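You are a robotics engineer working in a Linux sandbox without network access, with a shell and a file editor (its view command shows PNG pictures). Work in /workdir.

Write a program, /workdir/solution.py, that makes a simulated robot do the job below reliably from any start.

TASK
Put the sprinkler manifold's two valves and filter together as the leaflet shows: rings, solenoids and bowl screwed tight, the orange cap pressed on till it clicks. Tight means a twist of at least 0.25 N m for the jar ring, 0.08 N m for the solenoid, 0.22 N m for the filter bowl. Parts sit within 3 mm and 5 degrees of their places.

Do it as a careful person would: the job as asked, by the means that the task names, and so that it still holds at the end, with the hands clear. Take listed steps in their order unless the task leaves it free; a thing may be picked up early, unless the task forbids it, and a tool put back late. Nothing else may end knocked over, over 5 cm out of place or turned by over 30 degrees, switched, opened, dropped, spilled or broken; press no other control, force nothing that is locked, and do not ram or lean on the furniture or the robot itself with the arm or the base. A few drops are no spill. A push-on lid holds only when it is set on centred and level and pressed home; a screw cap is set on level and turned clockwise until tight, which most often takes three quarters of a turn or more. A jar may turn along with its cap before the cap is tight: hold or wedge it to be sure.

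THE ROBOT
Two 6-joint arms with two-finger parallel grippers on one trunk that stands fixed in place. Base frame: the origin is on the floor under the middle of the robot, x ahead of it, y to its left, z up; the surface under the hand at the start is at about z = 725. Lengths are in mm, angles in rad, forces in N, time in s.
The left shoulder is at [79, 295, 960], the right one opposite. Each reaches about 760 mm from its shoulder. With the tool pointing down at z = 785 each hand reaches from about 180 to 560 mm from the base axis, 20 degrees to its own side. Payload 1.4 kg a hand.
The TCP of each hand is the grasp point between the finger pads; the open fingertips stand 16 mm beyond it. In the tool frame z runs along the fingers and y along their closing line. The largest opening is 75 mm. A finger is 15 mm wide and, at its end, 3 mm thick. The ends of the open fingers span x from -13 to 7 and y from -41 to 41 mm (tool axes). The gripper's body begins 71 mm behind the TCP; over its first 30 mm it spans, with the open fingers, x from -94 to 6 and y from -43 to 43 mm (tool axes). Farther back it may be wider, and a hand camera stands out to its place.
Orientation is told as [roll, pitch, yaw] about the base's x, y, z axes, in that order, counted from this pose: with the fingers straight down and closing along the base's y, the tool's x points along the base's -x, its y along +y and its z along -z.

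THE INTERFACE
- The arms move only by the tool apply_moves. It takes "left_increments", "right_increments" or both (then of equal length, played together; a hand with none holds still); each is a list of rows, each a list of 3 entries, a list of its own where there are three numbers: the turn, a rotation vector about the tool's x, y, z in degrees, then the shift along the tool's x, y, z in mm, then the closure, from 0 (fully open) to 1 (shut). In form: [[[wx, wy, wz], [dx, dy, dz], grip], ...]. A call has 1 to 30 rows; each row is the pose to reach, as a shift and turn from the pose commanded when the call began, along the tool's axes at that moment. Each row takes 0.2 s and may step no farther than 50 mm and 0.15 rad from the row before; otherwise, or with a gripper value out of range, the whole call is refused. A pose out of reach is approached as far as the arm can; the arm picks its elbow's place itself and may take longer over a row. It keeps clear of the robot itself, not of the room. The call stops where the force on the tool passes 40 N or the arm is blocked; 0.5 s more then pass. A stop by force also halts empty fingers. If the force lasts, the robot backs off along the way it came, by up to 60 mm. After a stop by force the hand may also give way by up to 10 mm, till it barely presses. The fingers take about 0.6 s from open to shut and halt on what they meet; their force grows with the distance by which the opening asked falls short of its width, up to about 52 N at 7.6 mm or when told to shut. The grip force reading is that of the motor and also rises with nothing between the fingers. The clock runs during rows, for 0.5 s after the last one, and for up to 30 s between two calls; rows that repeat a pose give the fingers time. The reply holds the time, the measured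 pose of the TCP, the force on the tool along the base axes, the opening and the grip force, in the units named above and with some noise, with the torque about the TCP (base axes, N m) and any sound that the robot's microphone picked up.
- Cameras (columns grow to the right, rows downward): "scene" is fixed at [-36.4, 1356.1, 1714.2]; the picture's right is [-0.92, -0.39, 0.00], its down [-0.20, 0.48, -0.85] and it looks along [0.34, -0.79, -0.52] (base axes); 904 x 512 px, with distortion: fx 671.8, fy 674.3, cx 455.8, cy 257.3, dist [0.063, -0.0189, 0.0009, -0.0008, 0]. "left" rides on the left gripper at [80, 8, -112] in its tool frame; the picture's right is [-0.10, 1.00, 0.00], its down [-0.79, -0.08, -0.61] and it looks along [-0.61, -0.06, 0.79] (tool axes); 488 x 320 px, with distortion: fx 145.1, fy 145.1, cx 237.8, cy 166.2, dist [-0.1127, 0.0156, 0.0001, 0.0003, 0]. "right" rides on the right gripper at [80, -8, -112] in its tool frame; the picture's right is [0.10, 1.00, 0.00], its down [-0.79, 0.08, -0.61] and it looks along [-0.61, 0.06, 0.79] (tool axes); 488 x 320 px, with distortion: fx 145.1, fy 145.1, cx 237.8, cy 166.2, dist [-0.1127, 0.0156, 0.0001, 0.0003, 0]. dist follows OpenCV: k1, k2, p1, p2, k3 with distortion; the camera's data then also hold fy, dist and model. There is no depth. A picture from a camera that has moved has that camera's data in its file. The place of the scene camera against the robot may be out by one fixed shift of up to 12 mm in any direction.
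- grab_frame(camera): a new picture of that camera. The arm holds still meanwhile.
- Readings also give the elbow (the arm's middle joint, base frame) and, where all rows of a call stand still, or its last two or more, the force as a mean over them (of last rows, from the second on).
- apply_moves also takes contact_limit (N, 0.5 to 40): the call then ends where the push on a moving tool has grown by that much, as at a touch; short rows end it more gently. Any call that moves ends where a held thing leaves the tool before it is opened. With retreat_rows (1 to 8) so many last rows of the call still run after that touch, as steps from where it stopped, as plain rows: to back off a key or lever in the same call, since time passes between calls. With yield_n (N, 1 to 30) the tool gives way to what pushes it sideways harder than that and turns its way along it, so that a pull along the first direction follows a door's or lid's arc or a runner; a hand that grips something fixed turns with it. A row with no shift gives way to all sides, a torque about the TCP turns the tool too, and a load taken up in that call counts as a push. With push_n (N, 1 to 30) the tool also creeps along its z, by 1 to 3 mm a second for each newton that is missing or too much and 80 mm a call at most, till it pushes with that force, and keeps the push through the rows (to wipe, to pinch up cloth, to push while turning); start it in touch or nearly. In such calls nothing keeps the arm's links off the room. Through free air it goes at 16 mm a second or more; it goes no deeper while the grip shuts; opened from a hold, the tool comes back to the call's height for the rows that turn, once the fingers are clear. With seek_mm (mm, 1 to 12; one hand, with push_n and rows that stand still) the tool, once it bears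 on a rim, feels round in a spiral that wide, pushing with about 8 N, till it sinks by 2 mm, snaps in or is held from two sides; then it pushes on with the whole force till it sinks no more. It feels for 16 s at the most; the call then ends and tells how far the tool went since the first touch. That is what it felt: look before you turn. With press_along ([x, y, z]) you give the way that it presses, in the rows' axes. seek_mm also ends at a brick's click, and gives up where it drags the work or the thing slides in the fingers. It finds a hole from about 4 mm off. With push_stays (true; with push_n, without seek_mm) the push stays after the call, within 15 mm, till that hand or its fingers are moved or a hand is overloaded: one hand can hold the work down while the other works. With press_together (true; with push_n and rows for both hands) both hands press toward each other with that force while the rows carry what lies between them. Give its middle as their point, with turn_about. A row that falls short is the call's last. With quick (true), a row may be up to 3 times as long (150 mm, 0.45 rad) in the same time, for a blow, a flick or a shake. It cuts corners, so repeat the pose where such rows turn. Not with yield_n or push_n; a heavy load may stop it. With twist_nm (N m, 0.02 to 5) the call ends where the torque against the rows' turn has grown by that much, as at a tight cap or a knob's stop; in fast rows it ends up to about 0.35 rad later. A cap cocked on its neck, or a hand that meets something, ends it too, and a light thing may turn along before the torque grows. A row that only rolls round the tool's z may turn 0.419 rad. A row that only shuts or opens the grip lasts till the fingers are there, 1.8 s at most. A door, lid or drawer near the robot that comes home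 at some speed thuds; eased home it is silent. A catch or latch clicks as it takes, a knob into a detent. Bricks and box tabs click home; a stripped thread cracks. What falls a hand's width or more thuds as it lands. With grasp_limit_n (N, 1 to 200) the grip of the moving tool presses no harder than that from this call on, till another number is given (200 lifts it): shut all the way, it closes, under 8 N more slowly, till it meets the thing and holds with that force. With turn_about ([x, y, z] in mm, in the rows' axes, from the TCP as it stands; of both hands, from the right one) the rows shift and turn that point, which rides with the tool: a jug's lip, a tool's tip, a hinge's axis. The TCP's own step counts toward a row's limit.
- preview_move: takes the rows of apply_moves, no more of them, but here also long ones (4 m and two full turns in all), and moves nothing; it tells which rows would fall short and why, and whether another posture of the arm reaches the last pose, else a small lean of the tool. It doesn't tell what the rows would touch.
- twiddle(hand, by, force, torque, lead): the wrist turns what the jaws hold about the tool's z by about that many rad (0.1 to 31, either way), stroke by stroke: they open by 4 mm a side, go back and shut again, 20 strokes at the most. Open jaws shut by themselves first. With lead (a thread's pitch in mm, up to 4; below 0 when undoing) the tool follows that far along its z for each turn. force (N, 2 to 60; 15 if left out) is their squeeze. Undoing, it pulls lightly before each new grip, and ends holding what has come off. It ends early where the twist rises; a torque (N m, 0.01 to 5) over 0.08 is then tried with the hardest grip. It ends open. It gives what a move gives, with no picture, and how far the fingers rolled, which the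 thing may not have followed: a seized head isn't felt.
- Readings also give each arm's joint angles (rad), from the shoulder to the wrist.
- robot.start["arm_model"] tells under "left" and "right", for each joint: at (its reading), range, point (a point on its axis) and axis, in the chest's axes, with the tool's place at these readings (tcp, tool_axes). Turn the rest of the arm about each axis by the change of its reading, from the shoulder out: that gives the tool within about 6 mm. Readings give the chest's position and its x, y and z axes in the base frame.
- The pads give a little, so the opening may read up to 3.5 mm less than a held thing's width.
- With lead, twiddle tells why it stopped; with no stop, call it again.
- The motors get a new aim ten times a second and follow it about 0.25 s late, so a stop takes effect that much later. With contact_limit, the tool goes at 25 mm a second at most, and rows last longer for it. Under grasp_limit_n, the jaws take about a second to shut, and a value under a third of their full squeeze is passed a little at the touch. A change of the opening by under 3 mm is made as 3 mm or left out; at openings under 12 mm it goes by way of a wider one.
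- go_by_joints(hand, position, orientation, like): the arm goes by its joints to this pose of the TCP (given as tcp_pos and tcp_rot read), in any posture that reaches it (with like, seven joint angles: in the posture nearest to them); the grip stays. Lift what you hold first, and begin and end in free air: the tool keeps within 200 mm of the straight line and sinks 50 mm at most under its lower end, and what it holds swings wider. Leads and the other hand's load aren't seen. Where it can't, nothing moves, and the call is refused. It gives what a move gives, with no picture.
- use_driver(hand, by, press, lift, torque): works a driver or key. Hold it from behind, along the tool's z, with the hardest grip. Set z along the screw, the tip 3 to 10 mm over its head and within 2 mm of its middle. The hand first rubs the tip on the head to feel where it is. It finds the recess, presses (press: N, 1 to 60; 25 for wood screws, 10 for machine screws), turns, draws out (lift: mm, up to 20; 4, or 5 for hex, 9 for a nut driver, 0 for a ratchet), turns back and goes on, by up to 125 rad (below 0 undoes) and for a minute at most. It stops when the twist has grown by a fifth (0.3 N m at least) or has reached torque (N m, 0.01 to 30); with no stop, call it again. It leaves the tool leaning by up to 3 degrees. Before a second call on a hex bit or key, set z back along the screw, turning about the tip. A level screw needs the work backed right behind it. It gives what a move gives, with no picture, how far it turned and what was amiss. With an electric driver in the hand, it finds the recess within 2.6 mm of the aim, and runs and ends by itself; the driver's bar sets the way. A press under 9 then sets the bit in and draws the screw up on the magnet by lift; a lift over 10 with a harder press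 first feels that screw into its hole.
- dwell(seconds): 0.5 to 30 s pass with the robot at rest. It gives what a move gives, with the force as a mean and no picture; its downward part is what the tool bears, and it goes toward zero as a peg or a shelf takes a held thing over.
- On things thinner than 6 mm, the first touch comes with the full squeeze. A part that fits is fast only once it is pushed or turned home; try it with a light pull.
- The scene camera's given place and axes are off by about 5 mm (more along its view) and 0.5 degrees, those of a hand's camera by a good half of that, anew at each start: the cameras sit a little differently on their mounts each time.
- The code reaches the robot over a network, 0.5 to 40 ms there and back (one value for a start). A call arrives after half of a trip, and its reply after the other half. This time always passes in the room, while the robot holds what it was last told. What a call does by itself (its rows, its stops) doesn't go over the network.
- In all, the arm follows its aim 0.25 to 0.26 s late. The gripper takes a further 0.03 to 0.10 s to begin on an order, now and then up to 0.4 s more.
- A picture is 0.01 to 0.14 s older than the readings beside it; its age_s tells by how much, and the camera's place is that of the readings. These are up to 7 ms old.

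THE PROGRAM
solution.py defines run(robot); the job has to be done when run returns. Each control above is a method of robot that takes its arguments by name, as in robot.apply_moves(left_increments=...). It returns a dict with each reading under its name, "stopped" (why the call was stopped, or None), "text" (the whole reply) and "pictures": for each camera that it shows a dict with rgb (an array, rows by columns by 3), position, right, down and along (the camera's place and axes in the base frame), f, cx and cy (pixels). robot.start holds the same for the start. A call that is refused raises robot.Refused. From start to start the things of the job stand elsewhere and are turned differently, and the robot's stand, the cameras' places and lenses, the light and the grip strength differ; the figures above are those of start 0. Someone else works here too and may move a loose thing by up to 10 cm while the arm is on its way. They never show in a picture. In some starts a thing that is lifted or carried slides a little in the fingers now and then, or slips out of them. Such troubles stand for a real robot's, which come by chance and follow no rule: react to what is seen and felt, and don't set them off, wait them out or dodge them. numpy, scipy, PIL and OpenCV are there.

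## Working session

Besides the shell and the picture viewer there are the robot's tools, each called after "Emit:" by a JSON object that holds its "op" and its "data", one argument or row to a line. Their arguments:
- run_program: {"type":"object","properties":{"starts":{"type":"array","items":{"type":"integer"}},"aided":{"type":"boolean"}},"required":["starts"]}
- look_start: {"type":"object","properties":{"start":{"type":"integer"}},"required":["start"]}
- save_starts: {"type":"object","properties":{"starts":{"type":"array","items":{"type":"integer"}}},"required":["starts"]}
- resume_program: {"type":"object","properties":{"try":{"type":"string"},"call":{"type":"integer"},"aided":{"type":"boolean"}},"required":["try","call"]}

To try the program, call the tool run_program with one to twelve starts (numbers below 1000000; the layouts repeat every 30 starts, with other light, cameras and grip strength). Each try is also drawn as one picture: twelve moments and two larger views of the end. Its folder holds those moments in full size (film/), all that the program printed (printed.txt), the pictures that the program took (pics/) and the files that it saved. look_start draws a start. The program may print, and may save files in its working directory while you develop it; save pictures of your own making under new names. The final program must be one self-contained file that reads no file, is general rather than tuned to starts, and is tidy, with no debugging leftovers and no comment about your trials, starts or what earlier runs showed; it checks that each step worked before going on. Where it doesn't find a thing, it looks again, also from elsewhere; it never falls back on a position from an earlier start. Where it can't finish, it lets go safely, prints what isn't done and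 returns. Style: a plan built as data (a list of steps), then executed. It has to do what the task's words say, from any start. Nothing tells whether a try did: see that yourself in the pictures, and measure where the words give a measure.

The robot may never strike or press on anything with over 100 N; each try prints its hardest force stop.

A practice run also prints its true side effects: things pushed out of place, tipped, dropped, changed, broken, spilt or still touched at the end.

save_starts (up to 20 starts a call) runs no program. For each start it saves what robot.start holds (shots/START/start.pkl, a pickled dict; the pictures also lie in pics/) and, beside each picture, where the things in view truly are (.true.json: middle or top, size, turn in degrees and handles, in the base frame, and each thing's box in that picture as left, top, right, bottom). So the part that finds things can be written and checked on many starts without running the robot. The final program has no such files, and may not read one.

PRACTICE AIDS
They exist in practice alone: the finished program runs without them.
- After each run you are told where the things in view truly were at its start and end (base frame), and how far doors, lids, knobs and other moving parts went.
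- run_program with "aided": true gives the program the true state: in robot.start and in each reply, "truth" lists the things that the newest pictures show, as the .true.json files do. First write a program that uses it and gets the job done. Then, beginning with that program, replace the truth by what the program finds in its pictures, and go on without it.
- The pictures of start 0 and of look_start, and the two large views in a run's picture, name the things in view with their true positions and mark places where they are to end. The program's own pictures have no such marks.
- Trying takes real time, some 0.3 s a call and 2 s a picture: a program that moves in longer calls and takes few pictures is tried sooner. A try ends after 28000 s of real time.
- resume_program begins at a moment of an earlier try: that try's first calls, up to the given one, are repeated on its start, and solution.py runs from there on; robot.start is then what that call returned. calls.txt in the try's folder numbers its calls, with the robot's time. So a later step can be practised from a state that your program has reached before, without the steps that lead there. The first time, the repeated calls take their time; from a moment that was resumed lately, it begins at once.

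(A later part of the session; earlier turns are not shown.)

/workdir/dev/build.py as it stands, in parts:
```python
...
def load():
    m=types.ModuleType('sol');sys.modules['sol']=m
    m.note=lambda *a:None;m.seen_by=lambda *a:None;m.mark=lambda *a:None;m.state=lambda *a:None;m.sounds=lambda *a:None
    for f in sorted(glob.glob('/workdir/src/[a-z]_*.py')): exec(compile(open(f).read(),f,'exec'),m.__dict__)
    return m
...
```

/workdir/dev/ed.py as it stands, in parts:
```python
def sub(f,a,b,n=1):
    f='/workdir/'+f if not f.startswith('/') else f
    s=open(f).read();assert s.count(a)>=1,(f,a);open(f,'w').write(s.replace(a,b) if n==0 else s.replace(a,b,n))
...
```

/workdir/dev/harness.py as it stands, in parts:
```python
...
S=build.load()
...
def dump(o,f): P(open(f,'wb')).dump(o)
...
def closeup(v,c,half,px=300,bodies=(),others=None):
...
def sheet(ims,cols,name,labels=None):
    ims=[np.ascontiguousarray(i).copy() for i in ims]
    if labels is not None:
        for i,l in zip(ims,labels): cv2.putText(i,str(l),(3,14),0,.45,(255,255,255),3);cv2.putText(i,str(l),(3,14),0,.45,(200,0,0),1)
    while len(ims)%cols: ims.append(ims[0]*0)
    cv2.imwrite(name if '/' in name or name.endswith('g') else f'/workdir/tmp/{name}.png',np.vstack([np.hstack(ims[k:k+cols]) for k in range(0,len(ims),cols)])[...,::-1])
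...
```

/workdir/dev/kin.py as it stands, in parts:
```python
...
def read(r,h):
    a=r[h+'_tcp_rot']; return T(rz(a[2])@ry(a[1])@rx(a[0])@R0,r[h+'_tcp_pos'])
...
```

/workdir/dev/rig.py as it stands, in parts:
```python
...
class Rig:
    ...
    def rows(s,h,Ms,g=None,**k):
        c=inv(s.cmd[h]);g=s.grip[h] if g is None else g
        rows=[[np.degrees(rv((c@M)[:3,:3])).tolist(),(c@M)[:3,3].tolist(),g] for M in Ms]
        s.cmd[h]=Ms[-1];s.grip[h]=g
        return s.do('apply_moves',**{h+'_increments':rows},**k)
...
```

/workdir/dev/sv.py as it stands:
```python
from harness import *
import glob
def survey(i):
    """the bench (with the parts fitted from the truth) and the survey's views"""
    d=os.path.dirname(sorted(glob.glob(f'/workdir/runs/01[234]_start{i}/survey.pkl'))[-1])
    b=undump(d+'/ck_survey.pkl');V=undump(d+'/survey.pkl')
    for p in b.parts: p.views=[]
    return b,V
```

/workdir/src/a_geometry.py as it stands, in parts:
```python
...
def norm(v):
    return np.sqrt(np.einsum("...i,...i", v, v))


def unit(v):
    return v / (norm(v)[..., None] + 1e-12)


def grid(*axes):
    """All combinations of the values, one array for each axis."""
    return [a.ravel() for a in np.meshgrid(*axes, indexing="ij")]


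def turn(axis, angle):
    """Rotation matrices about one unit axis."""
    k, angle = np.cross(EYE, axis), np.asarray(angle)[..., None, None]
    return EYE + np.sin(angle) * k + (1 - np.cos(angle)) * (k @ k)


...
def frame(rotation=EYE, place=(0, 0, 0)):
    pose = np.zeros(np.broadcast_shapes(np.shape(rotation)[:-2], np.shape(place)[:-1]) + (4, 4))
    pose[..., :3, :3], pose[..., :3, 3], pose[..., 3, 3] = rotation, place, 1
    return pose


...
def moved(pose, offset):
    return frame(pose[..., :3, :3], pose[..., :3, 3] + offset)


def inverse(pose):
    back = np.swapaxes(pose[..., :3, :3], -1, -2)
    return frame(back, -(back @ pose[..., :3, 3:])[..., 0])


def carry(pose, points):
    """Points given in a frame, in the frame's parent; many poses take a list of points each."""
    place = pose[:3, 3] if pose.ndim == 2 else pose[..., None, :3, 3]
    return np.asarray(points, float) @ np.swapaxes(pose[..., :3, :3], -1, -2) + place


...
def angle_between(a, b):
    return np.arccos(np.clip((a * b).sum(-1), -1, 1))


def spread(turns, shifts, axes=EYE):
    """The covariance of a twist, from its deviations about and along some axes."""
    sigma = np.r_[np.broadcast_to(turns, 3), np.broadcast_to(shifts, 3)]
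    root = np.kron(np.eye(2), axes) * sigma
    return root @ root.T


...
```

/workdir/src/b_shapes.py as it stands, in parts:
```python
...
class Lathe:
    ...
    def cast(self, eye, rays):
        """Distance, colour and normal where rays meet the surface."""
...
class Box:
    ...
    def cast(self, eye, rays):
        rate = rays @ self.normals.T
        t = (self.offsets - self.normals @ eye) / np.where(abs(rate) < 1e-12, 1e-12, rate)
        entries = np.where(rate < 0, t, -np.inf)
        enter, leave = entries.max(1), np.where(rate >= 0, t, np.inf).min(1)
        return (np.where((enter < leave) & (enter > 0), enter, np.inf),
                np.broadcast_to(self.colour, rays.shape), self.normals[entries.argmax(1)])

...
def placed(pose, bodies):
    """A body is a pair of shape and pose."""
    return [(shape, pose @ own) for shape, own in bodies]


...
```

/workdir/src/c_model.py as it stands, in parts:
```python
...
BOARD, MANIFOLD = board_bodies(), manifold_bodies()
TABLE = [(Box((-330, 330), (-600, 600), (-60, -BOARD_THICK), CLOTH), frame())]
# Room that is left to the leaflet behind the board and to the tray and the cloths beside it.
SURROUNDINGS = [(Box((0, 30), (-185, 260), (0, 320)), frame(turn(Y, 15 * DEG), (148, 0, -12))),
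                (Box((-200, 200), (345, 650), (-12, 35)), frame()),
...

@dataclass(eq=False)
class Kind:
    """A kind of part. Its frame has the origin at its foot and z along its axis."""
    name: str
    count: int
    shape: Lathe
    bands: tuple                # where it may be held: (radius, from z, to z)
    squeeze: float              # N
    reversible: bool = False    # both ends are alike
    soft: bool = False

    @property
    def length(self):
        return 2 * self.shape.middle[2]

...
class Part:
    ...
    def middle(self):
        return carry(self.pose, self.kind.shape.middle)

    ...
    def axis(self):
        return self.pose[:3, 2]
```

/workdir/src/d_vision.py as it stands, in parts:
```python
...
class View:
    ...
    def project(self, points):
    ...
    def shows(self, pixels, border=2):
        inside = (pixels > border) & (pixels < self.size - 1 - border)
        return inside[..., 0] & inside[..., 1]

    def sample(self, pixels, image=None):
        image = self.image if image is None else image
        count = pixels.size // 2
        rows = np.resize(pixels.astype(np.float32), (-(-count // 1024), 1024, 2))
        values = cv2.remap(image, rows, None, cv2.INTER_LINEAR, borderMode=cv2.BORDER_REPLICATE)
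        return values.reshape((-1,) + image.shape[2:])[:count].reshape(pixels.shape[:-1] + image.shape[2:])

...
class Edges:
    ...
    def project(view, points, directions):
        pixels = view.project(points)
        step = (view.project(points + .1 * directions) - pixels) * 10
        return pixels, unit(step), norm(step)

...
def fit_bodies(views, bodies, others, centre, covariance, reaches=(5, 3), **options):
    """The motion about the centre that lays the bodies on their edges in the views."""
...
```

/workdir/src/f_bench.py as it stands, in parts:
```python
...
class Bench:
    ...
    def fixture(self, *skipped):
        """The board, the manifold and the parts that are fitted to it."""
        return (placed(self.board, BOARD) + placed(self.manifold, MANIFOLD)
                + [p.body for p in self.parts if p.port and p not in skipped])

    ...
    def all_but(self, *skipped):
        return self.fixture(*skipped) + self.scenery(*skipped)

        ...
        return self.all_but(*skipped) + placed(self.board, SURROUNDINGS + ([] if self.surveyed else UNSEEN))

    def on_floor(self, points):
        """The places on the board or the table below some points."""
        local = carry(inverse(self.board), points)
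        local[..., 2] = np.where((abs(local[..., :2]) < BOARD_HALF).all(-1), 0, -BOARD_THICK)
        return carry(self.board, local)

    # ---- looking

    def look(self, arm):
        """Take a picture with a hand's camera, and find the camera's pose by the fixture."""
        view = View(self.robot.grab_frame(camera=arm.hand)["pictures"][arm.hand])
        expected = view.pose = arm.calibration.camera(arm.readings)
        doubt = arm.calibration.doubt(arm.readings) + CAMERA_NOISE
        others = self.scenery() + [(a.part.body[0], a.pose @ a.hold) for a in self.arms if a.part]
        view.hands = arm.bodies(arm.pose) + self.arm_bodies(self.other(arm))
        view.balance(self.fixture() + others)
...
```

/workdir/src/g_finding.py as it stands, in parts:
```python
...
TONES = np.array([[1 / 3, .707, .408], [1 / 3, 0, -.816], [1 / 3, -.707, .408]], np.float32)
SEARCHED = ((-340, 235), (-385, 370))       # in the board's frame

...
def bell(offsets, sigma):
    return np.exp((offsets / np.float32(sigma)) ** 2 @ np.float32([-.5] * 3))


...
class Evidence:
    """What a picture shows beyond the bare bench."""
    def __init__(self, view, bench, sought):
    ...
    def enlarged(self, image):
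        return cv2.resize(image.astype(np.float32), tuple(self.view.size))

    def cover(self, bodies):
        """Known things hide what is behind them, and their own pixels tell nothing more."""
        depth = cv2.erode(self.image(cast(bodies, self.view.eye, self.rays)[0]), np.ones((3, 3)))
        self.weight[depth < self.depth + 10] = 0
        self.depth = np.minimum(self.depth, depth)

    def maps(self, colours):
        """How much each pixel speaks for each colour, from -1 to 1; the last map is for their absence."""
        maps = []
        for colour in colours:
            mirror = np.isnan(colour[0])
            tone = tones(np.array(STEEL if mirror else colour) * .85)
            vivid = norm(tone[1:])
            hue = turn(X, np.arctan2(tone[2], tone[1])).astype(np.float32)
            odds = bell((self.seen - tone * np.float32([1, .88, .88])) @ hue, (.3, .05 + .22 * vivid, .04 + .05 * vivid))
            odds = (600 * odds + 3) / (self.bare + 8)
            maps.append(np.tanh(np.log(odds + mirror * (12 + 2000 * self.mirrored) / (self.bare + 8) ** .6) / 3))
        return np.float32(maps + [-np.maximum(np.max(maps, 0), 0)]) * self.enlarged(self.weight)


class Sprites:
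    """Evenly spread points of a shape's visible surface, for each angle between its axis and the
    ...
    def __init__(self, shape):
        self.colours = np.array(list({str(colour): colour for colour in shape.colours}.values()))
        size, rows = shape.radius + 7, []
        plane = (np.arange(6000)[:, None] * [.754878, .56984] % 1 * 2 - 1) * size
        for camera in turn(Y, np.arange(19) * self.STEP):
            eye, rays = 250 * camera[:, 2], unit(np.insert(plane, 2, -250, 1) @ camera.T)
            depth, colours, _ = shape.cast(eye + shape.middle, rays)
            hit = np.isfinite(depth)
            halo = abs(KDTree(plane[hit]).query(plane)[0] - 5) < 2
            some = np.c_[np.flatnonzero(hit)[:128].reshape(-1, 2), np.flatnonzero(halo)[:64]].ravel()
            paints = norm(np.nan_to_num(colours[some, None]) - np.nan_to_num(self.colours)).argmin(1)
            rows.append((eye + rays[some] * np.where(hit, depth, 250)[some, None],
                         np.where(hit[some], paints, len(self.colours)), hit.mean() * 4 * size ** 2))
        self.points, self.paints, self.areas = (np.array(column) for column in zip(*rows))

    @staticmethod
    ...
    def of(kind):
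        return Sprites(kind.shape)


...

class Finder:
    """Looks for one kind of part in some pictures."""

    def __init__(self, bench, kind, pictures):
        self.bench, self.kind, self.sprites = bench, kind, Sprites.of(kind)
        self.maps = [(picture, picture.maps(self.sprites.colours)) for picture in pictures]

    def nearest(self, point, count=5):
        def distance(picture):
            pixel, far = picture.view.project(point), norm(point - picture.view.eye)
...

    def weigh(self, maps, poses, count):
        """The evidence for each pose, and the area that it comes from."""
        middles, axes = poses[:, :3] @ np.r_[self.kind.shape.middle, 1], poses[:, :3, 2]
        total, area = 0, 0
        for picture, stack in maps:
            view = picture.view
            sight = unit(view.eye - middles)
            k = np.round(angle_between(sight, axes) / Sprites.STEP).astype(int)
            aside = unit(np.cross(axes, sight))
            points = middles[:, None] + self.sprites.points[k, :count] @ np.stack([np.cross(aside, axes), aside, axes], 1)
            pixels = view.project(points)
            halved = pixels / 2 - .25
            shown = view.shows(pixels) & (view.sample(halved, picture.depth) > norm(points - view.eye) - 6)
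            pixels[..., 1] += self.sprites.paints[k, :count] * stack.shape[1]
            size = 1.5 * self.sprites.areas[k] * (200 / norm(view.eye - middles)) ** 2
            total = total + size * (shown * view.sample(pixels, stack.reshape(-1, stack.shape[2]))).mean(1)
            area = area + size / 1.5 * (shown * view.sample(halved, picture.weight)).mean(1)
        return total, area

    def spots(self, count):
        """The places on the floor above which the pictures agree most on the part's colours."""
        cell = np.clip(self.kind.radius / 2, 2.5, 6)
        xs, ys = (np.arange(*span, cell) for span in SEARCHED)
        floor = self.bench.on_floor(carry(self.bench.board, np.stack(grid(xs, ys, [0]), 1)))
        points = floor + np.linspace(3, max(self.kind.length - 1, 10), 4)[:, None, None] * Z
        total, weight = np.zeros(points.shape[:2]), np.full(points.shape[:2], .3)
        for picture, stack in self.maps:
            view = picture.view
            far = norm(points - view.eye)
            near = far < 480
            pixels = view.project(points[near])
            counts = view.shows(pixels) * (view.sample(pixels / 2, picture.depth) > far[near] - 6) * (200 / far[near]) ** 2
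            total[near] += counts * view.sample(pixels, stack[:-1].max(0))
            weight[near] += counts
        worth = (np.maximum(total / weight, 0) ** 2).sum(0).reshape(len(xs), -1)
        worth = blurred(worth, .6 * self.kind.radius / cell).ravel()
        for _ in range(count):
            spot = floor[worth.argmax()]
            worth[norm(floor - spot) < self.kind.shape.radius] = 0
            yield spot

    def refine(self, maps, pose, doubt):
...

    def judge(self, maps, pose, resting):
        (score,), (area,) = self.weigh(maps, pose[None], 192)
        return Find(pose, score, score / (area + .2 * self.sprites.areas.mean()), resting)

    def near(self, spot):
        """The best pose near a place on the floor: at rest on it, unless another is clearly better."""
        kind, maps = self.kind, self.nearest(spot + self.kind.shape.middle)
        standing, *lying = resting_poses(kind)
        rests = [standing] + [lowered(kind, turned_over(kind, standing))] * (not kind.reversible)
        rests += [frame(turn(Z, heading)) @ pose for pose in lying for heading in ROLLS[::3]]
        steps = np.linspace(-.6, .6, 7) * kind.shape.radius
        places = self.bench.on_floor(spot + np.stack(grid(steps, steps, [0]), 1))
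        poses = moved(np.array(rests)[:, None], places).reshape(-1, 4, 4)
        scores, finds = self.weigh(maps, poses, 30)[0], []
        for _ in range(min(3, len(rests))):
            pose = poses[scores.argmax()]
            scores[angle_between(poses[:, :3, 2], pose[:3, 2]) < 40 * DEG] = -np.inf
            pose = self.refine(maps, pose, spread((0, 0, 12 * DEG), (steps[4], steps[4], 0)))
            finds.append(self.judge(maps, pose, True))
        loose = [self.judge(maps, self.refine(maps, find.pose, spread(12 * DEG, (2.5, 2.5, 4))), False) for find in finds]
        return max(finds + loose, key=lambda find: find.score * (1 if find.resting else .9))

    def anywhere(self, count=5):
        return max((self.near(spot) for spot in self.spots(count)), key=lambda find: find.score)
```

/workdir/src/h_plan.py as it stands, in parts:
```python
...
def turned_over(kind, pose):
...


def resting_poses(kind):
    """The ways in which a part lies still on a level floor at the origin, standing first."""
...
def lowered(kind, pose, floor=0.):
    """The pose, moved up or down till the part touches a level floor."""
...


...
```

```bash
cd /workdir/dev; cp -r ../src ../tmp/src_v3; cat ed.py; python - <<'E'
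from ed import *
sub('src/c_model.py','Box((0, 30), (-185, 260), (0, 320))','Box((0, 30), (-245, 260), (0, 320))')
s=open('/workdir/src/g_finding.py').read()
a=s.index('@dataclass\nclass Find:');b=s.index('class Finder:')
s=s[:a]+'''@dataclass
class Find:
    pose: np.ndarray
    score: float            # the evidence of the colours
    quality: float          # the same for each pixel
    share: float            # of the outline that meets an edge
    resting: bool           # it lies on the level floor

    @property
    def worth(self):
        return self.score * self.share * (1 if self.resting else .8)


'''+s[b:]
a=s.index('    def judge(self')
s=s[:a]+'''    def judge(self, maps, pose, resting):
        """Lay a pose on the pictures' edges and weigh it."""
        shape = self.kind.shape
        doubt = spread((1e-4, 1e-4, 3 * DEG), (1.5, 1.5, .2)) if resting else spread(3 * DEG, 1.5)
        motion, _, share = fit_bodies([picture.view for picture, _ in maps], [(shape, pose)], self.others,
                                      carry(pose, shape.middle), doubt, (3, 2))
        (score,), (area,) = self.weigh(maps, (motion @ pose)[None], 192)
        return Find(motion @ pose, score, score / (area + .2 * self.sprites.areas.mean()), share, resting)

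    def near(self, spot):
        """The likely poses near a place on the floor, at rest on it or leaning on something."""
        kind, maps = self.kind, self.nearest(spot + self.kind.shape.middle)
        standing, *lying = resting_poses(kind)
        rests = [standing] + [lowered(kind, turned_over(kind, standing))] * (not kind.reversible)
        rests += [frame(turn(Z, heading)) @ pose for pose in lying for heading in ROLLS[::3]]
        steps = np.linspace(-.6, .6, 7) * kind.shape.radius
        places = self.bench.on_floor(spot + np.stack(grid(steps, steps, [0]), 1))
        poses = moved(np.array(rests)[:, None], places).reshape(-1, 4, 4)
        scores, guesses = self.weigh(maps, poses, 30)[0], []
        while len(guesses) < 8 and scores.max() > 0:
            pose = poses[scores.argmax()]
            cosines = poses[:, :3, 2] @ pose[:3, 2]
            scores[(abs(cosines) if kind.reversible else cosines) > .77] = 0
            pose = self.refine(maps, pose, spread((0, 0, 12 * DEG), (steps[4], steps[4], 0)))
            guesses += [(pose, True), (self.refine(maps, pose, spread(12 * DEG, (2.5, 2.5, 4))), False)]
        if not guesses:
            return []
        scores, areas = self.weigh(maps, np.array([pose for pose, _ in guesses]), 192)
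        return [self.judge(maps, *guess) for guess, score, area in zip(guesses, scores, areas)
                if score > max(.7 * scores.max(), .12 * area)]
'''
s=s.replace('''    def __init__(self, bench, kind, pictures):
        self.bench, self.kind, self.sprites = bench, kind, Sprites.of(kind)
''','''    def __init__(self, bench, kind, pictures, sought=()):
        self.bench, self.kind, self.sprites, self.others = bench, kind, Sprites.of(kind), bench.all_but(*sought)
''')
open('/workdir/src/g_finding.py','w').write(s)
E
cat > t31.py <<'E'
from sv import *
ORDER=[S.RING,S.DIAPHRAGM,S.CAP,S.GASKET,S.SOLENOID,S.SCREEN,S.BOWL,S.BONNET,S.SPRING,S.PLUNGER]
for i in map(int,sys.argv[1:]):
    b,V=survey(i);T=b.parts;b.parts=[];t0=time.time()
    E=[S.Evidence(v,b,()) for v in V];t1=time.time();rows=[]
    for k in ORDER:
        F=S.Finder(b,k,E)
        for n,s in enumerate(F.spots(k.count+4)):
          for f in F.near(s):
            p=S.Part(k,f.pose)
            t=min([t for t in T if t.kind is k] or [p],key=lambda t:S.norm(t.middle-p.middle));a=np.degrees(S.angle_between(t.axis,p.axis));a=min(a,180-a) if k.reversible else a
            rows.append(dict(i=i,kind=k.name,spot=n,count=k.count,e=S.norm(t.middle-p.middle),a=a,q=f.quality,s=f.score,sh=f.share,rest=f.resting,tilt=np.degrees(np.arccos(t.axis[2])),ptilt=np.degrees(np.arccos(p.axis[2])),at=S.carry(S.inverse(b.board),p.middle),ntrue=sum(t.kind is k for t in T),rad=k.radius))
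        for p in T:
            if p.kind is k:
                b.parts.append(p)
                for e in E: e.cover([p.body])
    pickle.dump(rows,open(f'/workdir/tmp/det{i}.pkl','wb'));print(i,f'{time.time()-t1:.0f}s',end='; ',flush=True)
E
cat > t33.py <<'E'
import pickle,glob,sys,numpy as np
np.set_printoptions(precision=2,suppress=True)
R=[r for f in glob.glob('/workdir/tmp/det*.pkl') for r in pickle.load(open(f,'rb'))]
rule=eval('lambda s,q,sh,rest,**o:'+sys.argv[1]);V=len(sys.argv)>2;tot=0
for k in dict.fromkeys(r['kind'] for r in R):
    T,F,bad=[],[],[]
    for i in range(30):
        K=sorted([r for r in R if r['kind']==k and r['i']==i],key=lambda r:-rule(**r));kept=[]
        for r in K:
            if all(np.linalg.norm(r['at']-q['at'])>1.8*r['rad'] for q in kept): kept.append(r)
        n=K[0]['count'] if K else 1
        for j,r in enumerate(kept):
            if r['ntrue']<r['count'] and r['e']>12 and j<n: continue
            (T if r['e']<12 else F).append(r)
            if j<n and (r['e']>3 or r['a']>8): bad.append(r)
        if len(kept)<n: print('   too few',k,i)
    P=lambda L,n,p:np.percentile([r[n] for r in L] or [0],p);tot+=len(bad)
    if V:
        for r in T+F: r['m']=r['q']*r['sh']
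        print(k,len(T),'true q',P(T,'q',[0,10,50]),'sh',P(T,'sh',[0,10,50]),'m',P(T,'m',[0,10]),'| false',len(F),'q',P(F,'q',[90,100]),'sh',P(F,'sh',[90,100]),'m',P(F,'m',[90,100]))
        for r in bad: print('     ',r['i'],'e %.1f a %.0f q %.2f s %.0f sh %.2f tilt %.0f/%.0f'%tuple(r[n] for n in 'e a q s sh tilt ptilt'.split()),'' if r['rest'] else 'L',r['at'].round())
    else: print(k,len(bad),end='; ')
print(tot)
E
time (OMP_NUM_THREADS=1 python t31.py $(seq 0 2 29) & OMP_NUM_THREADS=1 python t31.py $(seq 1 2 29); wait)
for r in 's*sh*(1 if rest else .8)' 's*sh*(1 if rest else .7)' 's*sh**2*(1 if rest else .7)' 's*sh**2*(1 if rest else .55)' 'q*sh*(1 if rest else .7)'; do python t33.py "$r"; done
```

```text
def sub(f,a,b,n=1):
    f='/workdir/'+f if not f.startswith('/') else f
    s=open(f).read();assert s.count(a)>=1,(f,a);open(f,'w').write(s.replace(a,b) if n==0 else s.replace(a,b,n))
def cut(f,a,b,new=''):
    p=f'/workdir/src/{f}.py';s=open(p).read();i=s.index(a);j=s.index(b,i) if b else len(s);open(p,'w').write(s[:i]+new+s[j:])
1 18s; 0 20s; 3 16s; 2 15s; 5 17s; 4 17s; 7 17s; 6 17s; 9 15s; 8 17s; 11 17s; 10 16s; 13 15s; 12 16s; 15 15s; 14 17s; 17 16s; 16 14s; 19 19s; 18 18s; 21 16s; 20 18s; 23 17s; 22 16s; 25 14s; 24 15s; 27 15s; 26 15s; 29 15s; 28 15s; jar ring 1; diaphragm 1; orange cap 2;    too few gasket 1
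gasket 0; solenoid 2;    too few filter screen 24
   too few filter screen 27
filter screen 5;    too few filter bowl 15
   too few filter bowl 16
filter bowl 4; bonnet 0; spring 2; plunger 8; 25
jar ring 1; diaphragm 3; orange cap 2;    too few gasket 1
gasket 0; solenoid 3;    too few filter screen 24
   too few filter screen 27
filter screen 5;    too few filter bowl 15
   too few filter bowl 16
filter bowl 10; bonnet 0; spring 2; plunger 8; 34
jar ring 1; diaphragm 1; orange cap 4;    too few gasket 1
gasket 0; solenoid 2;    too few filter screen 24
   too few filter screen 27
filter screen 5;    too few filter bowl 15
   too few filter bowl 16
filter bowl 4; bonnet 0; spring 2; plunger 6; 25
jar ring 1; diaphragm 3; orange cap 4;    too few gasket 1
gasket 0; solenoid 3;    too few filter screen 24
   too few filter screen 27
filter screen 5;    too few filter bowl 15
   too few filter bowl 16
filter bowl 8; bonnet 0; spring 2; plunger 6; 32
jar ring 1; diaphragm 5; orange cap 2;    too few gasket 1
gasket 0; solenoid 3;    too few filter screen 24
   too few filter screen 27
filter screen 5;    too few filter bowl 15
   too few filter bowl 16
filter bowl 11; bonnet 0; spring 2; plunger 7; 36
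real	4m25.391s
user	8m38.364s
sys	0m1.259s
```

```bash
cd /workdir/dev; python t33.py 's*sh**2*(1 if rest else .75)' v
```

```text
jar ring 60 true q [0.12 0.41 0.49] sh [0.27 0.39 0.43] m [0.03 0.17] | false 0 q [0. 0.] sh [0. 0.] m [0. 0.]
      13 e 4.8 a 3 q 0.12 s 568 sh 0.27 tilt 0/3 L [ 85. 196.  13.]
diaphragm 60 true q [0.5  0.55 0.62] sh [0.4  0.45 0.5 ] m [0.23 0.26] | false 38 q [0.17 0.21] sh [0.07 0.08] m [0.01 0.01]
      11 e 2.0 a 14 q 0.55 s 1067 sh 0.45 tilt 55/43  [-150.  280.    6.]
orange cap 30 true q [0.41 0.52 0.67] sh [0.28 0.35 0.43] m [0.13 0.19] | false 9 q [0.23 0.27] sh [0.06 0.06] m [0.01 0.01]
      3 e 0.3 a 180 q 0.55 s 567 sh 0.42 tilt 180/0  [-173. -150.   -4.]
      7 e 2.7 a 88 q 0.46 s 285 sh 0.28 tilt 91/90  [-121. -335.   -0.]
      14 e 0.2 a 180 q 0.52 s 532 sh 0.43 tilt 180/0  [-176. -161.   -4.]
      23 e 1.0 a 15 q 0.63 s 578 sh 0.33 tilt 92/90  [-152. -208.   -0.]
   too few gasket 1
gasket 29 true q [0.12 0.2  0.26] sh [0.3  0.41 0.47] m [0.04 0.08] | false 0 q [0. 0.] sh [0. 0.] m [0. 0.]
solenoid 58 true q [0.19 0.24 0.37] sh [0.36 0.4  0.45] m [0.07 0.1 ] | false 71 q [0.32 0.38] sh [0.18 0.22] m [0.04 0.07]
      13 e 210.4 a 24 q 0.19 s 285 sh 0.12 tilt 91/72 L [ 105. -319.    3.]
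      19 e 252.5 a 122 q 0.35 s 429 sh 0.17 tilt 91/58 L [ 151. -282.    1.]
   too few filter screen 24
   too few filter screen 27
filter screen 23 true q [0.19 0.24 0.34] sh [0.11 0.24 0.32] m [0.03 0.07] | false 39 q [0.19 0.3 ] sh [0.1  0.12] m [0.01 0.03]
      0 e 561.0 a 10 q 0.13 s 549 sh 0.03 tilt 0/10 L [-20. 280.  24.]
      4 e 152.7 a 51 q 0.12 s 337 sh 0.08 tilt 0/51 L [  99. -306.   14.]
      7 e 137.1 a 54 q 0.12 s 426 sh 0.11 tilt 0/126 L [  70. -223.    9.]
      11 e 583.9 a 4 q 0.15 s 507 sh 0.03 tilt 0/4 L [-36. 294.  19.]
      12 e 101.6 a 90 q 0.13 s 335 sh 0.06 tilt 0/90  [  63. -323.    1.]
   too few filter bowl 15
   too few filter bowl 16
filter bowl 27 true q [0.23 0.32 0.38] sh [0.33 0.52 0.57] m [0.12 0.17] | false 14 q [0.2  0.22] sh [0.29 0.36] m [0.06 0.06]
      2 e 206.4 a 47 q 0.09 s 254 sh 0.29 tilt 0/47 L [ 26. -44.  30.]
      12 e 3.3 a 5 q 0.35 s 2075 sh 0.33 tilt 89/85  [  42. -309.   17.]
      28 e 4.5 a 4 q 0.44 s 1981 sh 0.52 tilt 88/85  [ 127. -295.   16.]
bonnet 60 true q [0.29 0.52 0.58] sh [0.34 0.4  0.47] m [0.1  0.22] | false 0 q [0. 0.] sh [0. 0.] m [0. 0.]
spring 59 true q [0.11 0.24 0.43] sh [0.32 0.45 0.51] m [0.05 0.11] | false 5 q [0.5  0.52] sh [0.26 0.29] m [0.12 0.14]
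      20 e 3.2 a 12 q 0.14 s 103 sh 0.44 tilt 87/90  [-164.   78.   -5.]
      28 e 2.5 a 14 q 0.11 s 81 sh 0.43 tilt 89/106 L [-146.  -63.   -2.]
plunger 63 true q [0.21 0.29 0.46] sh [0.38 0.49 0.67] m [0.08 0.14] | false 249 q [0.53 0.62] sh [0.47 0.62] m [0.21 0.32]
      13 e 44.3 a 90 q 0.46 s 301 sh 0.57 tilt 0/90  [-152.  -86.   -8.]
      18 e 225.7 a 90 q 0.53 s 227 sh 0.43 tilt 0/90  [  58. -287.    4.]
      20 e 15.5 a 79 q 0.28 s 191 sh 0.59 tilt 0/101 L [-124.  133.    3.]
      22 e 269.9 a 90 q 0.41 s 181 sh 0.38 tilt 0/90  [  75. -232.    4.]
      25 e 286.0 a 82 q 0.58 s 268 sh 0.47 tilt 0/98 L [  -6. -255.   -1.]
      26 e 15.0 a 90 q 0.32 s 203 sh 0.62 tilt 0/90  [ -50. -133.    4.]
24
```

```bash
cd /workdir/dev; cat > t34.py <<'E'
from sv import *
ims,lab=[],[]
for a in sys.argv[1:]:
    i,k,*o=a.split(':');b,V=survey(int(i));k=getattr(S,k)
    ps=[p for p in b.parts if p.kind is k]
    if o and ',' in o[0]: c=S.carry(b.board,eval(o[0]))
    else: c=ps[int(o[0]) if o else 0].middle
    vs=sorted([v for v in V if v.shows(v.project(c),8)],key=lambda v:S.norm(v.eye-c))[:3]
    print(a,S.carry(S.inverse(b.board),c).round(),[int(S.norm(v.eye-c)) for v in vs],[S.carry(S.inverse(b.board),p.middle).round() for p in ps if o])
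    for v in vs: ims.append(closeup(v,c,max(30,k.shape.radius*1.5),160));lab.append(a[:9])
sheet(ims,9,'/workdir/tmp/a.jpg',lab)
E
python t34.py 0:SCREEN 4:SCREEN 24:SCREEN 2:BOWL 15:BOWL 16:BOWL 1:GASKET 19:SOLENOID:0 19:SOLENOID:1 13:RING:85,196,13 8:PLUNGER:0 8:PLUNGER:1 25:PLUNGER:0 25:PLUNGER:1 13:PLUNGER:-152,-86,-8 18:PLUNGER:58,-287,4 25:PLUNGER:-6,-255,-1 20:SPRING:-164,78,-5
```

```text
0:SCREEN [ -38. -281.   35.] [195, 197, 229] []
4:SCREEN [ -50. -281.   35.] [197, 214, 278] []
24:SCREEN [ -58. -266.   35.] [199, 240, 267] []
2:BOWL [  88. -240.   44.] [242, 256, 306] []
15:BOWL [  88. -240.   45.] [243, 255, 295] []
16:BOWL [  88. -240.   45.] [241, 256, 300] []
1:GASKET [  -8. -212.   10.] [210, 247, 266] []
19:SOLENOID:0 [-128.  106.   13.] [199, 216, 284] [array([-128.,  106.,   13.]), array([-101., -286.,   13.])]
19:SOLENOID:1 [-101. -286.   13.] [228, 259, 301] [array([-128.,  106.,   13.]), array([-101., -286.,   13.])]
13:RING:85,196,13 [ 85. 196.  13.] [256, 261, 295] [array([ 70., 311.,   9.]), array([ 88., 195.,  10.])]
8:PLUNGER:0 [-166.   74.   -8.] [241, 241, 276] [array([-166.,   74.,   -8.]), array([-123.,  -44.,   15.])]
8:PLUNGER:1 [-123.  -44.   15.] [240, 245, 275] [array([-166.,   74.,   -8.]), array([-123.,  -44.,   15.])]
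25:PLUNGER:0 [-155.   24.   -8.] [249, 260, 288] [array([-155.,   24.,   -8.]), array([-127.,    4.,   15.])]
25:PLUNGER:1 [-127.    4.   15.] [241, 257, 261] [array([-155.,   24.,   -8.]), array([-127.,    4.,   15.])]
13:PLUNGER:-152,-86,-8 [-152.  -86.   -8.] [239, 243, 278] [array([-121.,  -64.,   15.]), array([-31., -83.,  15.])]
18:PLUNGER:58,-287,4 [  58. -287.    4.] [255, 274, 335] [array([-32., -81.,  15.]), array([-67., -81.,  15.])]
25:PLUNGER:-6,-255,-1 [  -6. -255.   -1.] [239, 253, 281] [array([-155.,   24.,   -8.]), array([-127.,    4.,   15.])]
20:SPRING:-164,78,-5 [-164.   78.   -5.] [239, 240, 277] [array([-164.,   81.,   -5.]), array([-196.,   33.,   -3.])]
```

View /workdir/tmp/a.jpg

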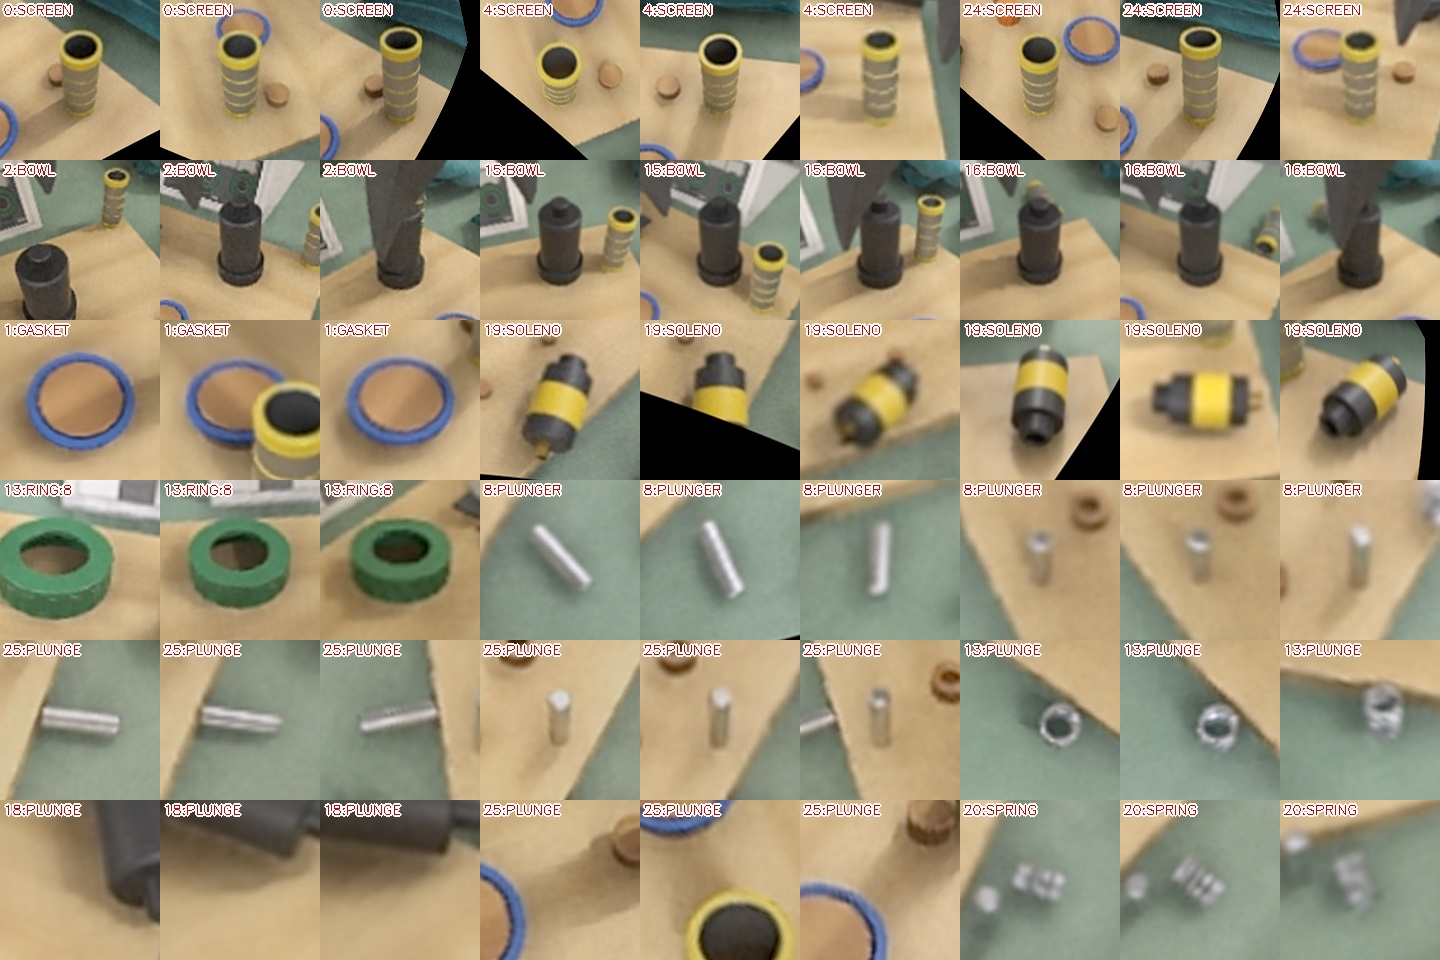

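```bash
cd /workdir/dev; cat > t35.py <<'E'
from sv import *
ORDER=[S.RING,S.DIAPHRAGM,S.CAP,S.GASKET,S.SOLENOID,S.SCREEN,S.BOWL,S.BONNET,S.SPRING,S.PLUNGER]
for a in sys.argv[1:]:
    i,k=a.split(':');b,V=survey(int(i));k=getattr(S,k);T=b.parts;b.parts=[p for p in T if ORDER.index(p.kind)<ORDER.index(k)]
    E=[S.Evidence(v,b,()) for v in V];F=S.Finder(b,k,E);sp=list(F.spots(k.count+4))
    for p in T:
        if p.kind is k:
            f=F.judge(F.nearest(p.middle),p.pose,True);d=[int(S.norm((s-p.middle)[:2])) for s in sp]
            print(a,'true s %.0f q %.2f sh %.2f'%(f.score,f.quality,f.share),'spots',d,[(int(g.score),round(g.share,2),int(S.norm(S.Part(k,g.pose).middle-p.middle))) for g in F.near(sp[np.argmin(d)])])
E
python t35.py 0:SCREEN 4:SCREEN 24:SCREEN 27:SCREEN 12:SCREEN 2:BOWL 15:BOWL 1:GASKET 19:SOLENOID 13:RING 20:SPRING 28:BOWL
```

```text
0:SCREEN true s 1836 q 0.36 sh 0.36 spots [556, 202, 484, 166, 130] []
4:SCREEN true s 1242 q 0.27 sh 0.34 spots [154, 598, 511, 145, 189] []
24:SCREEN true s 1398 q 0.31 sh 0.39 spots [476, 543, 162, 128, 200] []
27:SCREEN true s 855 q 0.22 sh 0.27 spots [561, 507, 139, 175, 167] []
12:SCREEN true s 228 q 0.05 sh 0.21 spots [478, 70, 562, 108, 39] [(302, np.float64(0.06), 87), (401, np.float64(0.08), 80)]
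2:BOWL true s -1574 q -0.26 sh 0.45 spots [579, 288, 458, 199, 138] []
15:BOWL true s -393 q -0.06 sh 0.48 spots [12, 558, 199, 282, 85] []
1:GASKET true s 397 q 0.29 sh 0.45 spots [14, 19, 23, 36, 36] []
19:SOLENOID true s 1053 q 0.32 sh 0.45 spots [466, 463, 2, 443, 477, 487] [(1214, np.float64(0.45), 0), (1224, np.float64(0.45), 0), (956, np.float64(0.27), 8), (1044, np.float64(0.3), 9)]
19:SOLENOID true s 516 q 0.20 sh 0.39 spots [211, 235, 394, 187, 259, 241] [(413, np.float64(0.14), 206), (471, np.float64(0.12), 209)]
13:RING true s 1394 q 0.36 sh 0.30 spots [120, 15, 113, 23, 90, 19] [(1376, np.float64(0.3), 0), (1359, np.float64(0.31), 2)]
13:RING true s 415 q 0.09 sh 0.25 spots [14, 125, 17, 133, 36, 103] [(560, np.float64(0.27), 4)]
20:SPRING true s 102 q 0.14 sh 0.44 spots [58, 0, 63, 46, 70, 54] [(106, np.float64(0.44), 0), (83, np.float64(0.48), 4), (103, np.float64(0.44), 3), (89, np.float64(0.5), 4), (98, np.float64(0.37), 3)]
20:SPRING true s 412 q 0.59 sh 0.50 spots [1, 58, 10, 11, 12, 13] [(413, np.float64(0.5), 0), (401, np.float64(0.52), 0), (226, np.float64(0.39), 5), (383, np.float64(0.52), 3), (313, np.float64(0.32), 2), (386, np.float64(0.56), 2), (303, np.float64(0.32), 2), (388, np.float64(0.54), 3)]
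28:BOWL true s 2078 q 0.43 sh 0.59 spots [35, 17, 89, 659, 58] [(1698, np.float64(0.3), 15), (1622, np.float64(0.29), 17), (1985, np.float64(0.52), 4), (1924, np.float64(0.59), 0)]
```

```bash
cd /workdir/dev; cat > t32.py <<'E'
from sv import *
ims=[]
for a in sys.argv[1:]:
    i,k=a.split(':');b,V=survey(int(i));k=getattr(S,k);T=b.parts;b.parts=[]
    E=[S.Evidence(v,b,()) for v in V];F=S.Finder(b,k,E);p=[p for p in T if p.kind is k][0]
    for e,m in F.nearest(p.middle)[:3]:
        v=e.view;ims.append(closeup(v,p.middle,70,200,[p.body]));im=v.image
        print(a,v.sample(v.project(p.middle[None]+[[0,0,0],[0,0,20]])).round().tolist(),F.sprites.colours.tolist())
        v.image=np.dstack([128+127*m[1],128+127*m[0],255*e.enlarged(e.weight)]);ims.append(closeup(v,p.middle,70,200));v.image=im
sheet(ims,6,'/workdir/tmp/a.jpg')
E
python t32.py 2:BOWL 15:BOWL 12:SCREEN
```

```text
2:BOWL [[174.0, 136.0, 83.0], [72.0, 83.0, 65.0]] [[14.0, 14.0, 14.0], [36.0, 36.0, 36.0]]
2:BOWL [[36.0, 33.0, 29.0], [47.0, 45.0, 47.0]] [[14.0, 14.0, 14.0], [36.0, 36.0, 36.0]]
2:BOWL [[33.0, 28.0, 23.0], [34.0, 30.0, 25.0]] [[14.0, 14.0, 14.0], [36.0, 36.0, 36.0]]
15:BOWL [[38.0, 30.0, 25.0], [31.0, 29.0, 29.0]] [[14.0, 14.0, 14.0], [36.0, 36.0, 36.0]]
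15:BOWL [[38.0, 32.0, 28.0], [36.0, 34.0, 34.0]] [[14.0, 14.0, 14.0], [36.0, 36.0, 36.0]]
15:BOWL [[39.0, 31.0, 25.0], [41.0, 37.0, 36.0]] [[14.0, 14.0, 14.0], [36.0, 36.0, 36.0]]
12:SCREEN [[141.0, 115.0, 54.0], [25.0, 18.0, 0.0]] [[200.0, 165.0, 25.0], [120.0, 106.0, 76.0], [50.0, 52.0, 55.0]]
12:SCREEN [[109.0, 91.0, 60.0], [87.0, 74.0, 22.0]] [[200.0, 165.0, 25.0], [120.0, 106.0, 76.0], [50.0, 52.0, 55.0]]
12:SCREEN [[114.0, 95.0, 62.0], [156.0, 126.0, 33.0]] [[200.0, 165.0, 25.0], [120.0, 106.0, 76.0], [50.0, 52.0, 55.0]]
```

View /workdir/tmp/a.jpg

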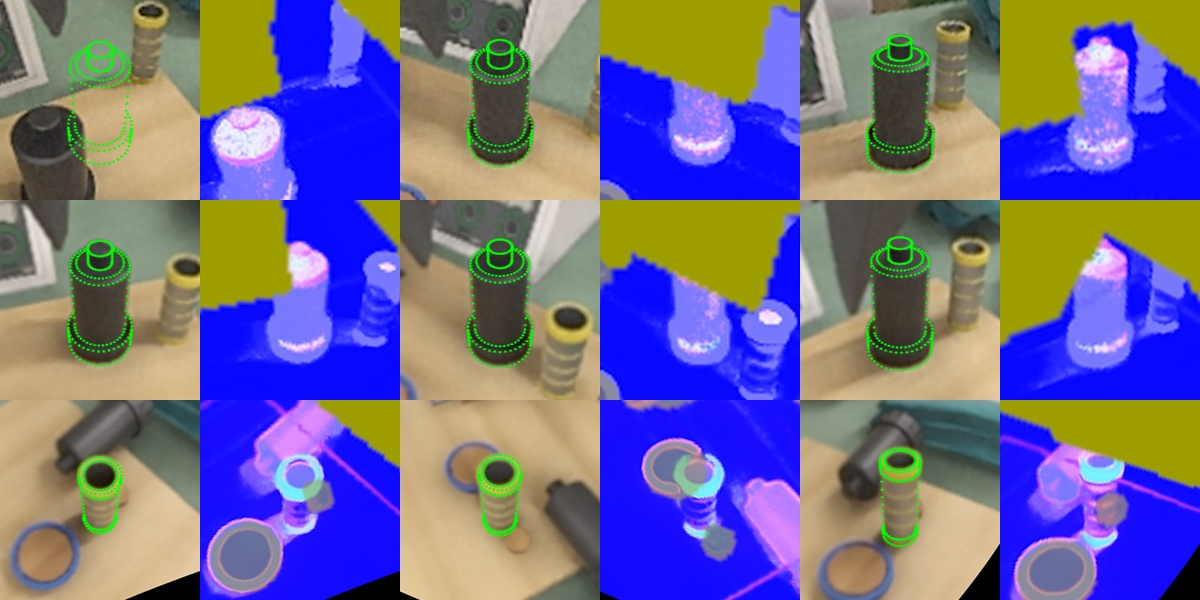

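```bash
cd /workdir/dev; python - <<'E'
from ed import *
sub('src/g_finding.py','''            odds = bell((self.seen - tone * np.float32([1, .88, .88])) @ hue, (.3, .05 + .22 * vivid, .04 + .05 * vivid))
            odds = (600 * odds + 3) / (self.bare + 8)
''','''            offsets, sigma = self.seen - tone * np.float32([1, .88, .88]), (.3, .05 + .22 * vivid, .04 + .05 * vivid)
            odds = (500 * bell(offsets @ hue, sigma) + 250 * bell((offsets - TINT) @ hue, sigma) + 3) / (self.bare + 8)
''')
sub('src/g_finding.py','''SEARCHED =''','''TINT = np.float32([-.1, .16, -.02])         # what the wood's glow does to the tones of a flank
SEARCHED =''')
sub('src/g_finding.py','''        self.points, self.paints, self.areas = (np.array(column) for column in zip(*rows))
''','''        self.points, paints, self.areas = (np.array(column) for column in zip(*rows))
        # A polished flank mirrors the floor when it stands and the lamps when it lies.
        self.paints = np.array([np.where(np.isnan(np.r_[self.colours[:, 0], 0])[paints], 0, paints), paints])
''')
sub('src/g_finding.py','self.sprites.paints[k, :count]','self.sprites.paints[upright, k, :count]')
sub('src/g_finding.py','total, area = 0, 0','upright, total, area = (abs(axes[:, 2]) > .8).astype(int), 0, 0')
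sub('src/g_finding.py','floor = self.bench.on_floor(carry(','floor = self.bench.on_top(carry(')
sub('src/g_finding.py','worth[norm(floor - spot) < self.kind.shape.radius] = 0','worth[norm((floor - spot)[:, :2]) < .8 * self.kind.shape.radius] = 0')
sub('src/g_finding.py','''        places = self.bench.on_floor(spot + np.stack(grid(steps, steps, [0]), 1))
        poses''','''        places = self.bench.on_floor(spot + np.stack(grid(steps, steps, [0]), 1))
        raised = self.bench.on_top(places)
        places = np.vstack([places, raised[raised[:, 2] > places[:, 2] + 1]])
        poses''')
sub('src/g_finding.py','''            guesses += [(pose, True), (''','''            level = abs(lowered(kind, pose, self.bench.on_floor(carry(pose, kind.shape.middle))[2]) - pose).max() < 1
            guesses += [(pose, level), (''')
sub('src/f_bench.py','''    # ---- looking
''','''    def on_top(self, points):
        """The places where things would land if they fell at some points."""
        eye = self.board[:3, 3] + 1e5 * Z
        rays = unit(points - eye)
        return eye + rays * cast(placed(self.board, TABLE) + self.fixture(), eye, rays)[0][:, None]

    # ---- looking
''')
sub('src/c_model.py','TABLE = [(Box((-330, 330)','TABLE = [(Box((-350, 330)')
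for f in ('t31','t35'): sub(f'dev/{f}.py','S.GASKET,S.SOLENOID,S.SCREEN,S.BOWL,S.BONNET','S.GASKET,S.BONNET,S.BOWL,S.SOLENOID,S.SCREEN')
E
python t35.py 12:SCREEN 15:BOWL 1:GASKET;  time (OMP_NUM_THREADS=1 python t31.py $(seq 0 2 29) & OMP_NUM_THREADS=1 python t31.py $(seq 1 2 29); wait) >/dev/null;python t33.py 's*sh**2*(1 if rest else .75)' v
```

```text
12:SCREEN true s 418 q 0.13 sh 0.24 spots [6, 587, 472, 559, 226] []
15:BOWL true s 2896 q 0.44 sh 0.48 spots [1, 42, 44, 82, 42] [(2905, np.float64(0.48), 0), (2961, np.float64(0.49), 0), (2324, np.float64(0.25), 21), (2633, np.float64(0.31), 12), (1996, np.float64(0.19), 16)]
1:GASKET true s 474 q 0.34 sh 0.45 spots [145, 415, 164, 144, 166] [(128, np.float64(0.01), 148)]
   too few jar ring 8
jar ring 59 true q [0.26 0.61 0.65] sh [0.27 0.39 0.43] m [0.07 0.24] | false 0 q [0. 0.] sh [0. 0.] m [0. 0.]
      13 e 4.8 a 3 q 0.26 s 1188 sh 0.27 tilt 0/3 L [ 85. 196.  13.]
diaphragm 60 true q [0.57 0.62 0.66] sh [0.4  0.45 0.49] m [0.25 0.28] | false 27 q [0.16 0.17] sh [0.07 0.07] m [0.01 0.01]
      11 e 2.0 a 14 q 0.58 s 1116 sh 0.45 tilt 55/43  [-150.  280.    6.]
orange cap 30 true q [0.43 0.54 0.68] sh [0.28 0.36 0.43] m [0.13 0.19] | false 0 q [0. 0.] sh [0. 0.] m [0. 0.]
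      3 e 0.3 a 180 q 0.59 s 602 sh 0.42 tilt 180/0  [-173. -150.   -4.]
      7 e 2.7 a 83 q 0.48 s 292 sh 0.28 tilt 91/90  [-121. -335.   -0.]
      10 e 0.5 a 180 q 0.45 s 374 sh 0.33 tilt 180/0  [-171. -314.   -4.]
      14 e 0.2 a 180 q 0.55 s 561 sh 0.43 tilt 180/0  [-176. -161.   -4.]
   too few gasket 0
   too few gasket 2
   too few gasket 4
   too few gasket 5
   too few gasket 7
   too few gasket 8
   too few gasket 9
   too few gasket 10
   too few gasket 11
   too few gasket 13
   too few gasket 15
   too few gasket 16
   too few gasket 17
   too few gasket 18
   too few gasket 20
   too few gasket 22
   too few gasket 23
   too few gasket 24
   too few gasket 26
   too few gasket 28
   too few gasket 29
gasket 6 true q [0.19 0.23 0.33] sh [0.31 0.36 0.44] m [0.06 0.09] | false 3 q [0.16 0.17] sh [0.02 0.03] m [0. 0.]
      1 e 145.6 a 9 q 0.08 s 86 sh 0.03 tilt 0/9 L [ 122. -278.   11.]
      14 e 136.6 a 26 q 0.17 s 162 sh 0.02 tilt 0/26 L [ 105. -289.    7.]
      19 e 179.5 a 22 q 0.10 s 63 sh 0.01 tilt 0/22 L [ 159. -278.   -3.]
bonnet 59 true q [0.4  0.55 0.69] sh [0.34 0.4  0.47] m [0.14 0.23] | false 37 q [0.36 0.38] sh [0.21 0.24] m [0.07 0.08]
      13 e 538.4 a 53 q 0.33 s 883 sh 0.20 tilt 0/53 L [  93. -324.   17.]
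   too few filter bowl 2
filter bowl 29 true q [0.34 0.43 0.49] sh [0.37 0.47 0.56] m [0.13 0.21] | false 4 q [0.26 0.28] sh [0.26 0.27] m [0.05 0.06]
solenoid 60 true q [0.21 0.31 0.44] sh [0.36 0.4  0.45] m [0.07 0.13] | false 0 q [0. 0.] sh [0. 0.] m [0. 0.]
filter screen 29 true q [0.28 0.35 0.4 ] sh [0.15 0.27 0.33] m [0.06 0.1 ] | false 41 q [0.25 0.31] sh [0.08 0.19] m [0.02 0.04]
      12 e 563.8 a 87 q 0.21 s 144 sh 0.03 tilt 0/93 L [ 98. 289.   2.]
   too few spring 25
spring 57 true q [0.11 0.38 0.48] sh [0.37 0.46 0.5 ] m [0.05 0.19] | false 3 q [0.48 0.48] sh [0.27 0.28] m [0.13 0.13]
      8 e 3.0 a 78 q 0.48 s 366 sh 0.46 tilt 0/78 L [-135.  -92.   12.]
      10 e 500.6 a 62 q 0.48 s 52 sh 0.28 tilt 0/62 L [ 223. -247.   14.]
      20 e 3.3 a 12 q 0.11 s 84 sh 0.46 tilt 87/90  [-164.   78.   -5.]
plunger 52 true q [0.31 0.43 0.52] sh [0.55 0.62 0.69] m [0.18 0.27] | false 94 q [0.44 0.51] sh [0.36 0.63] m [0.14 0.29]
      13 e 49.7 a 21 q 0.46 s 205 sh 0.63 tilt 0/21 L [-151.  -94.  -11.]
      18 e 218.2 a 35 q 0.41 s 156 sh 0.36 tilt 0/35 L [  81. -267.   11.]
      20 e 388.3 a 34 q 0.41 s 196 sh 0.37 tilt 0/34 L [  48. -235.   13.]
      22 e 274.5 a 34 q 0.42 s 158 sh 0.33 tilt 0/34 L [  80. -232.   15.]
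      25 e 295.4 a 32 q 0.44 s 174 sh 0.36 tilt 0/32 L [  84. -203.   12.]
      26 e 253.7 a 33 q 0.28 s 39 sh 0.33 tilt 0/33 L [  83. -358.    3.]
20
real	4m11.532s
user	8m16.913s
sys	0m0.968s
```

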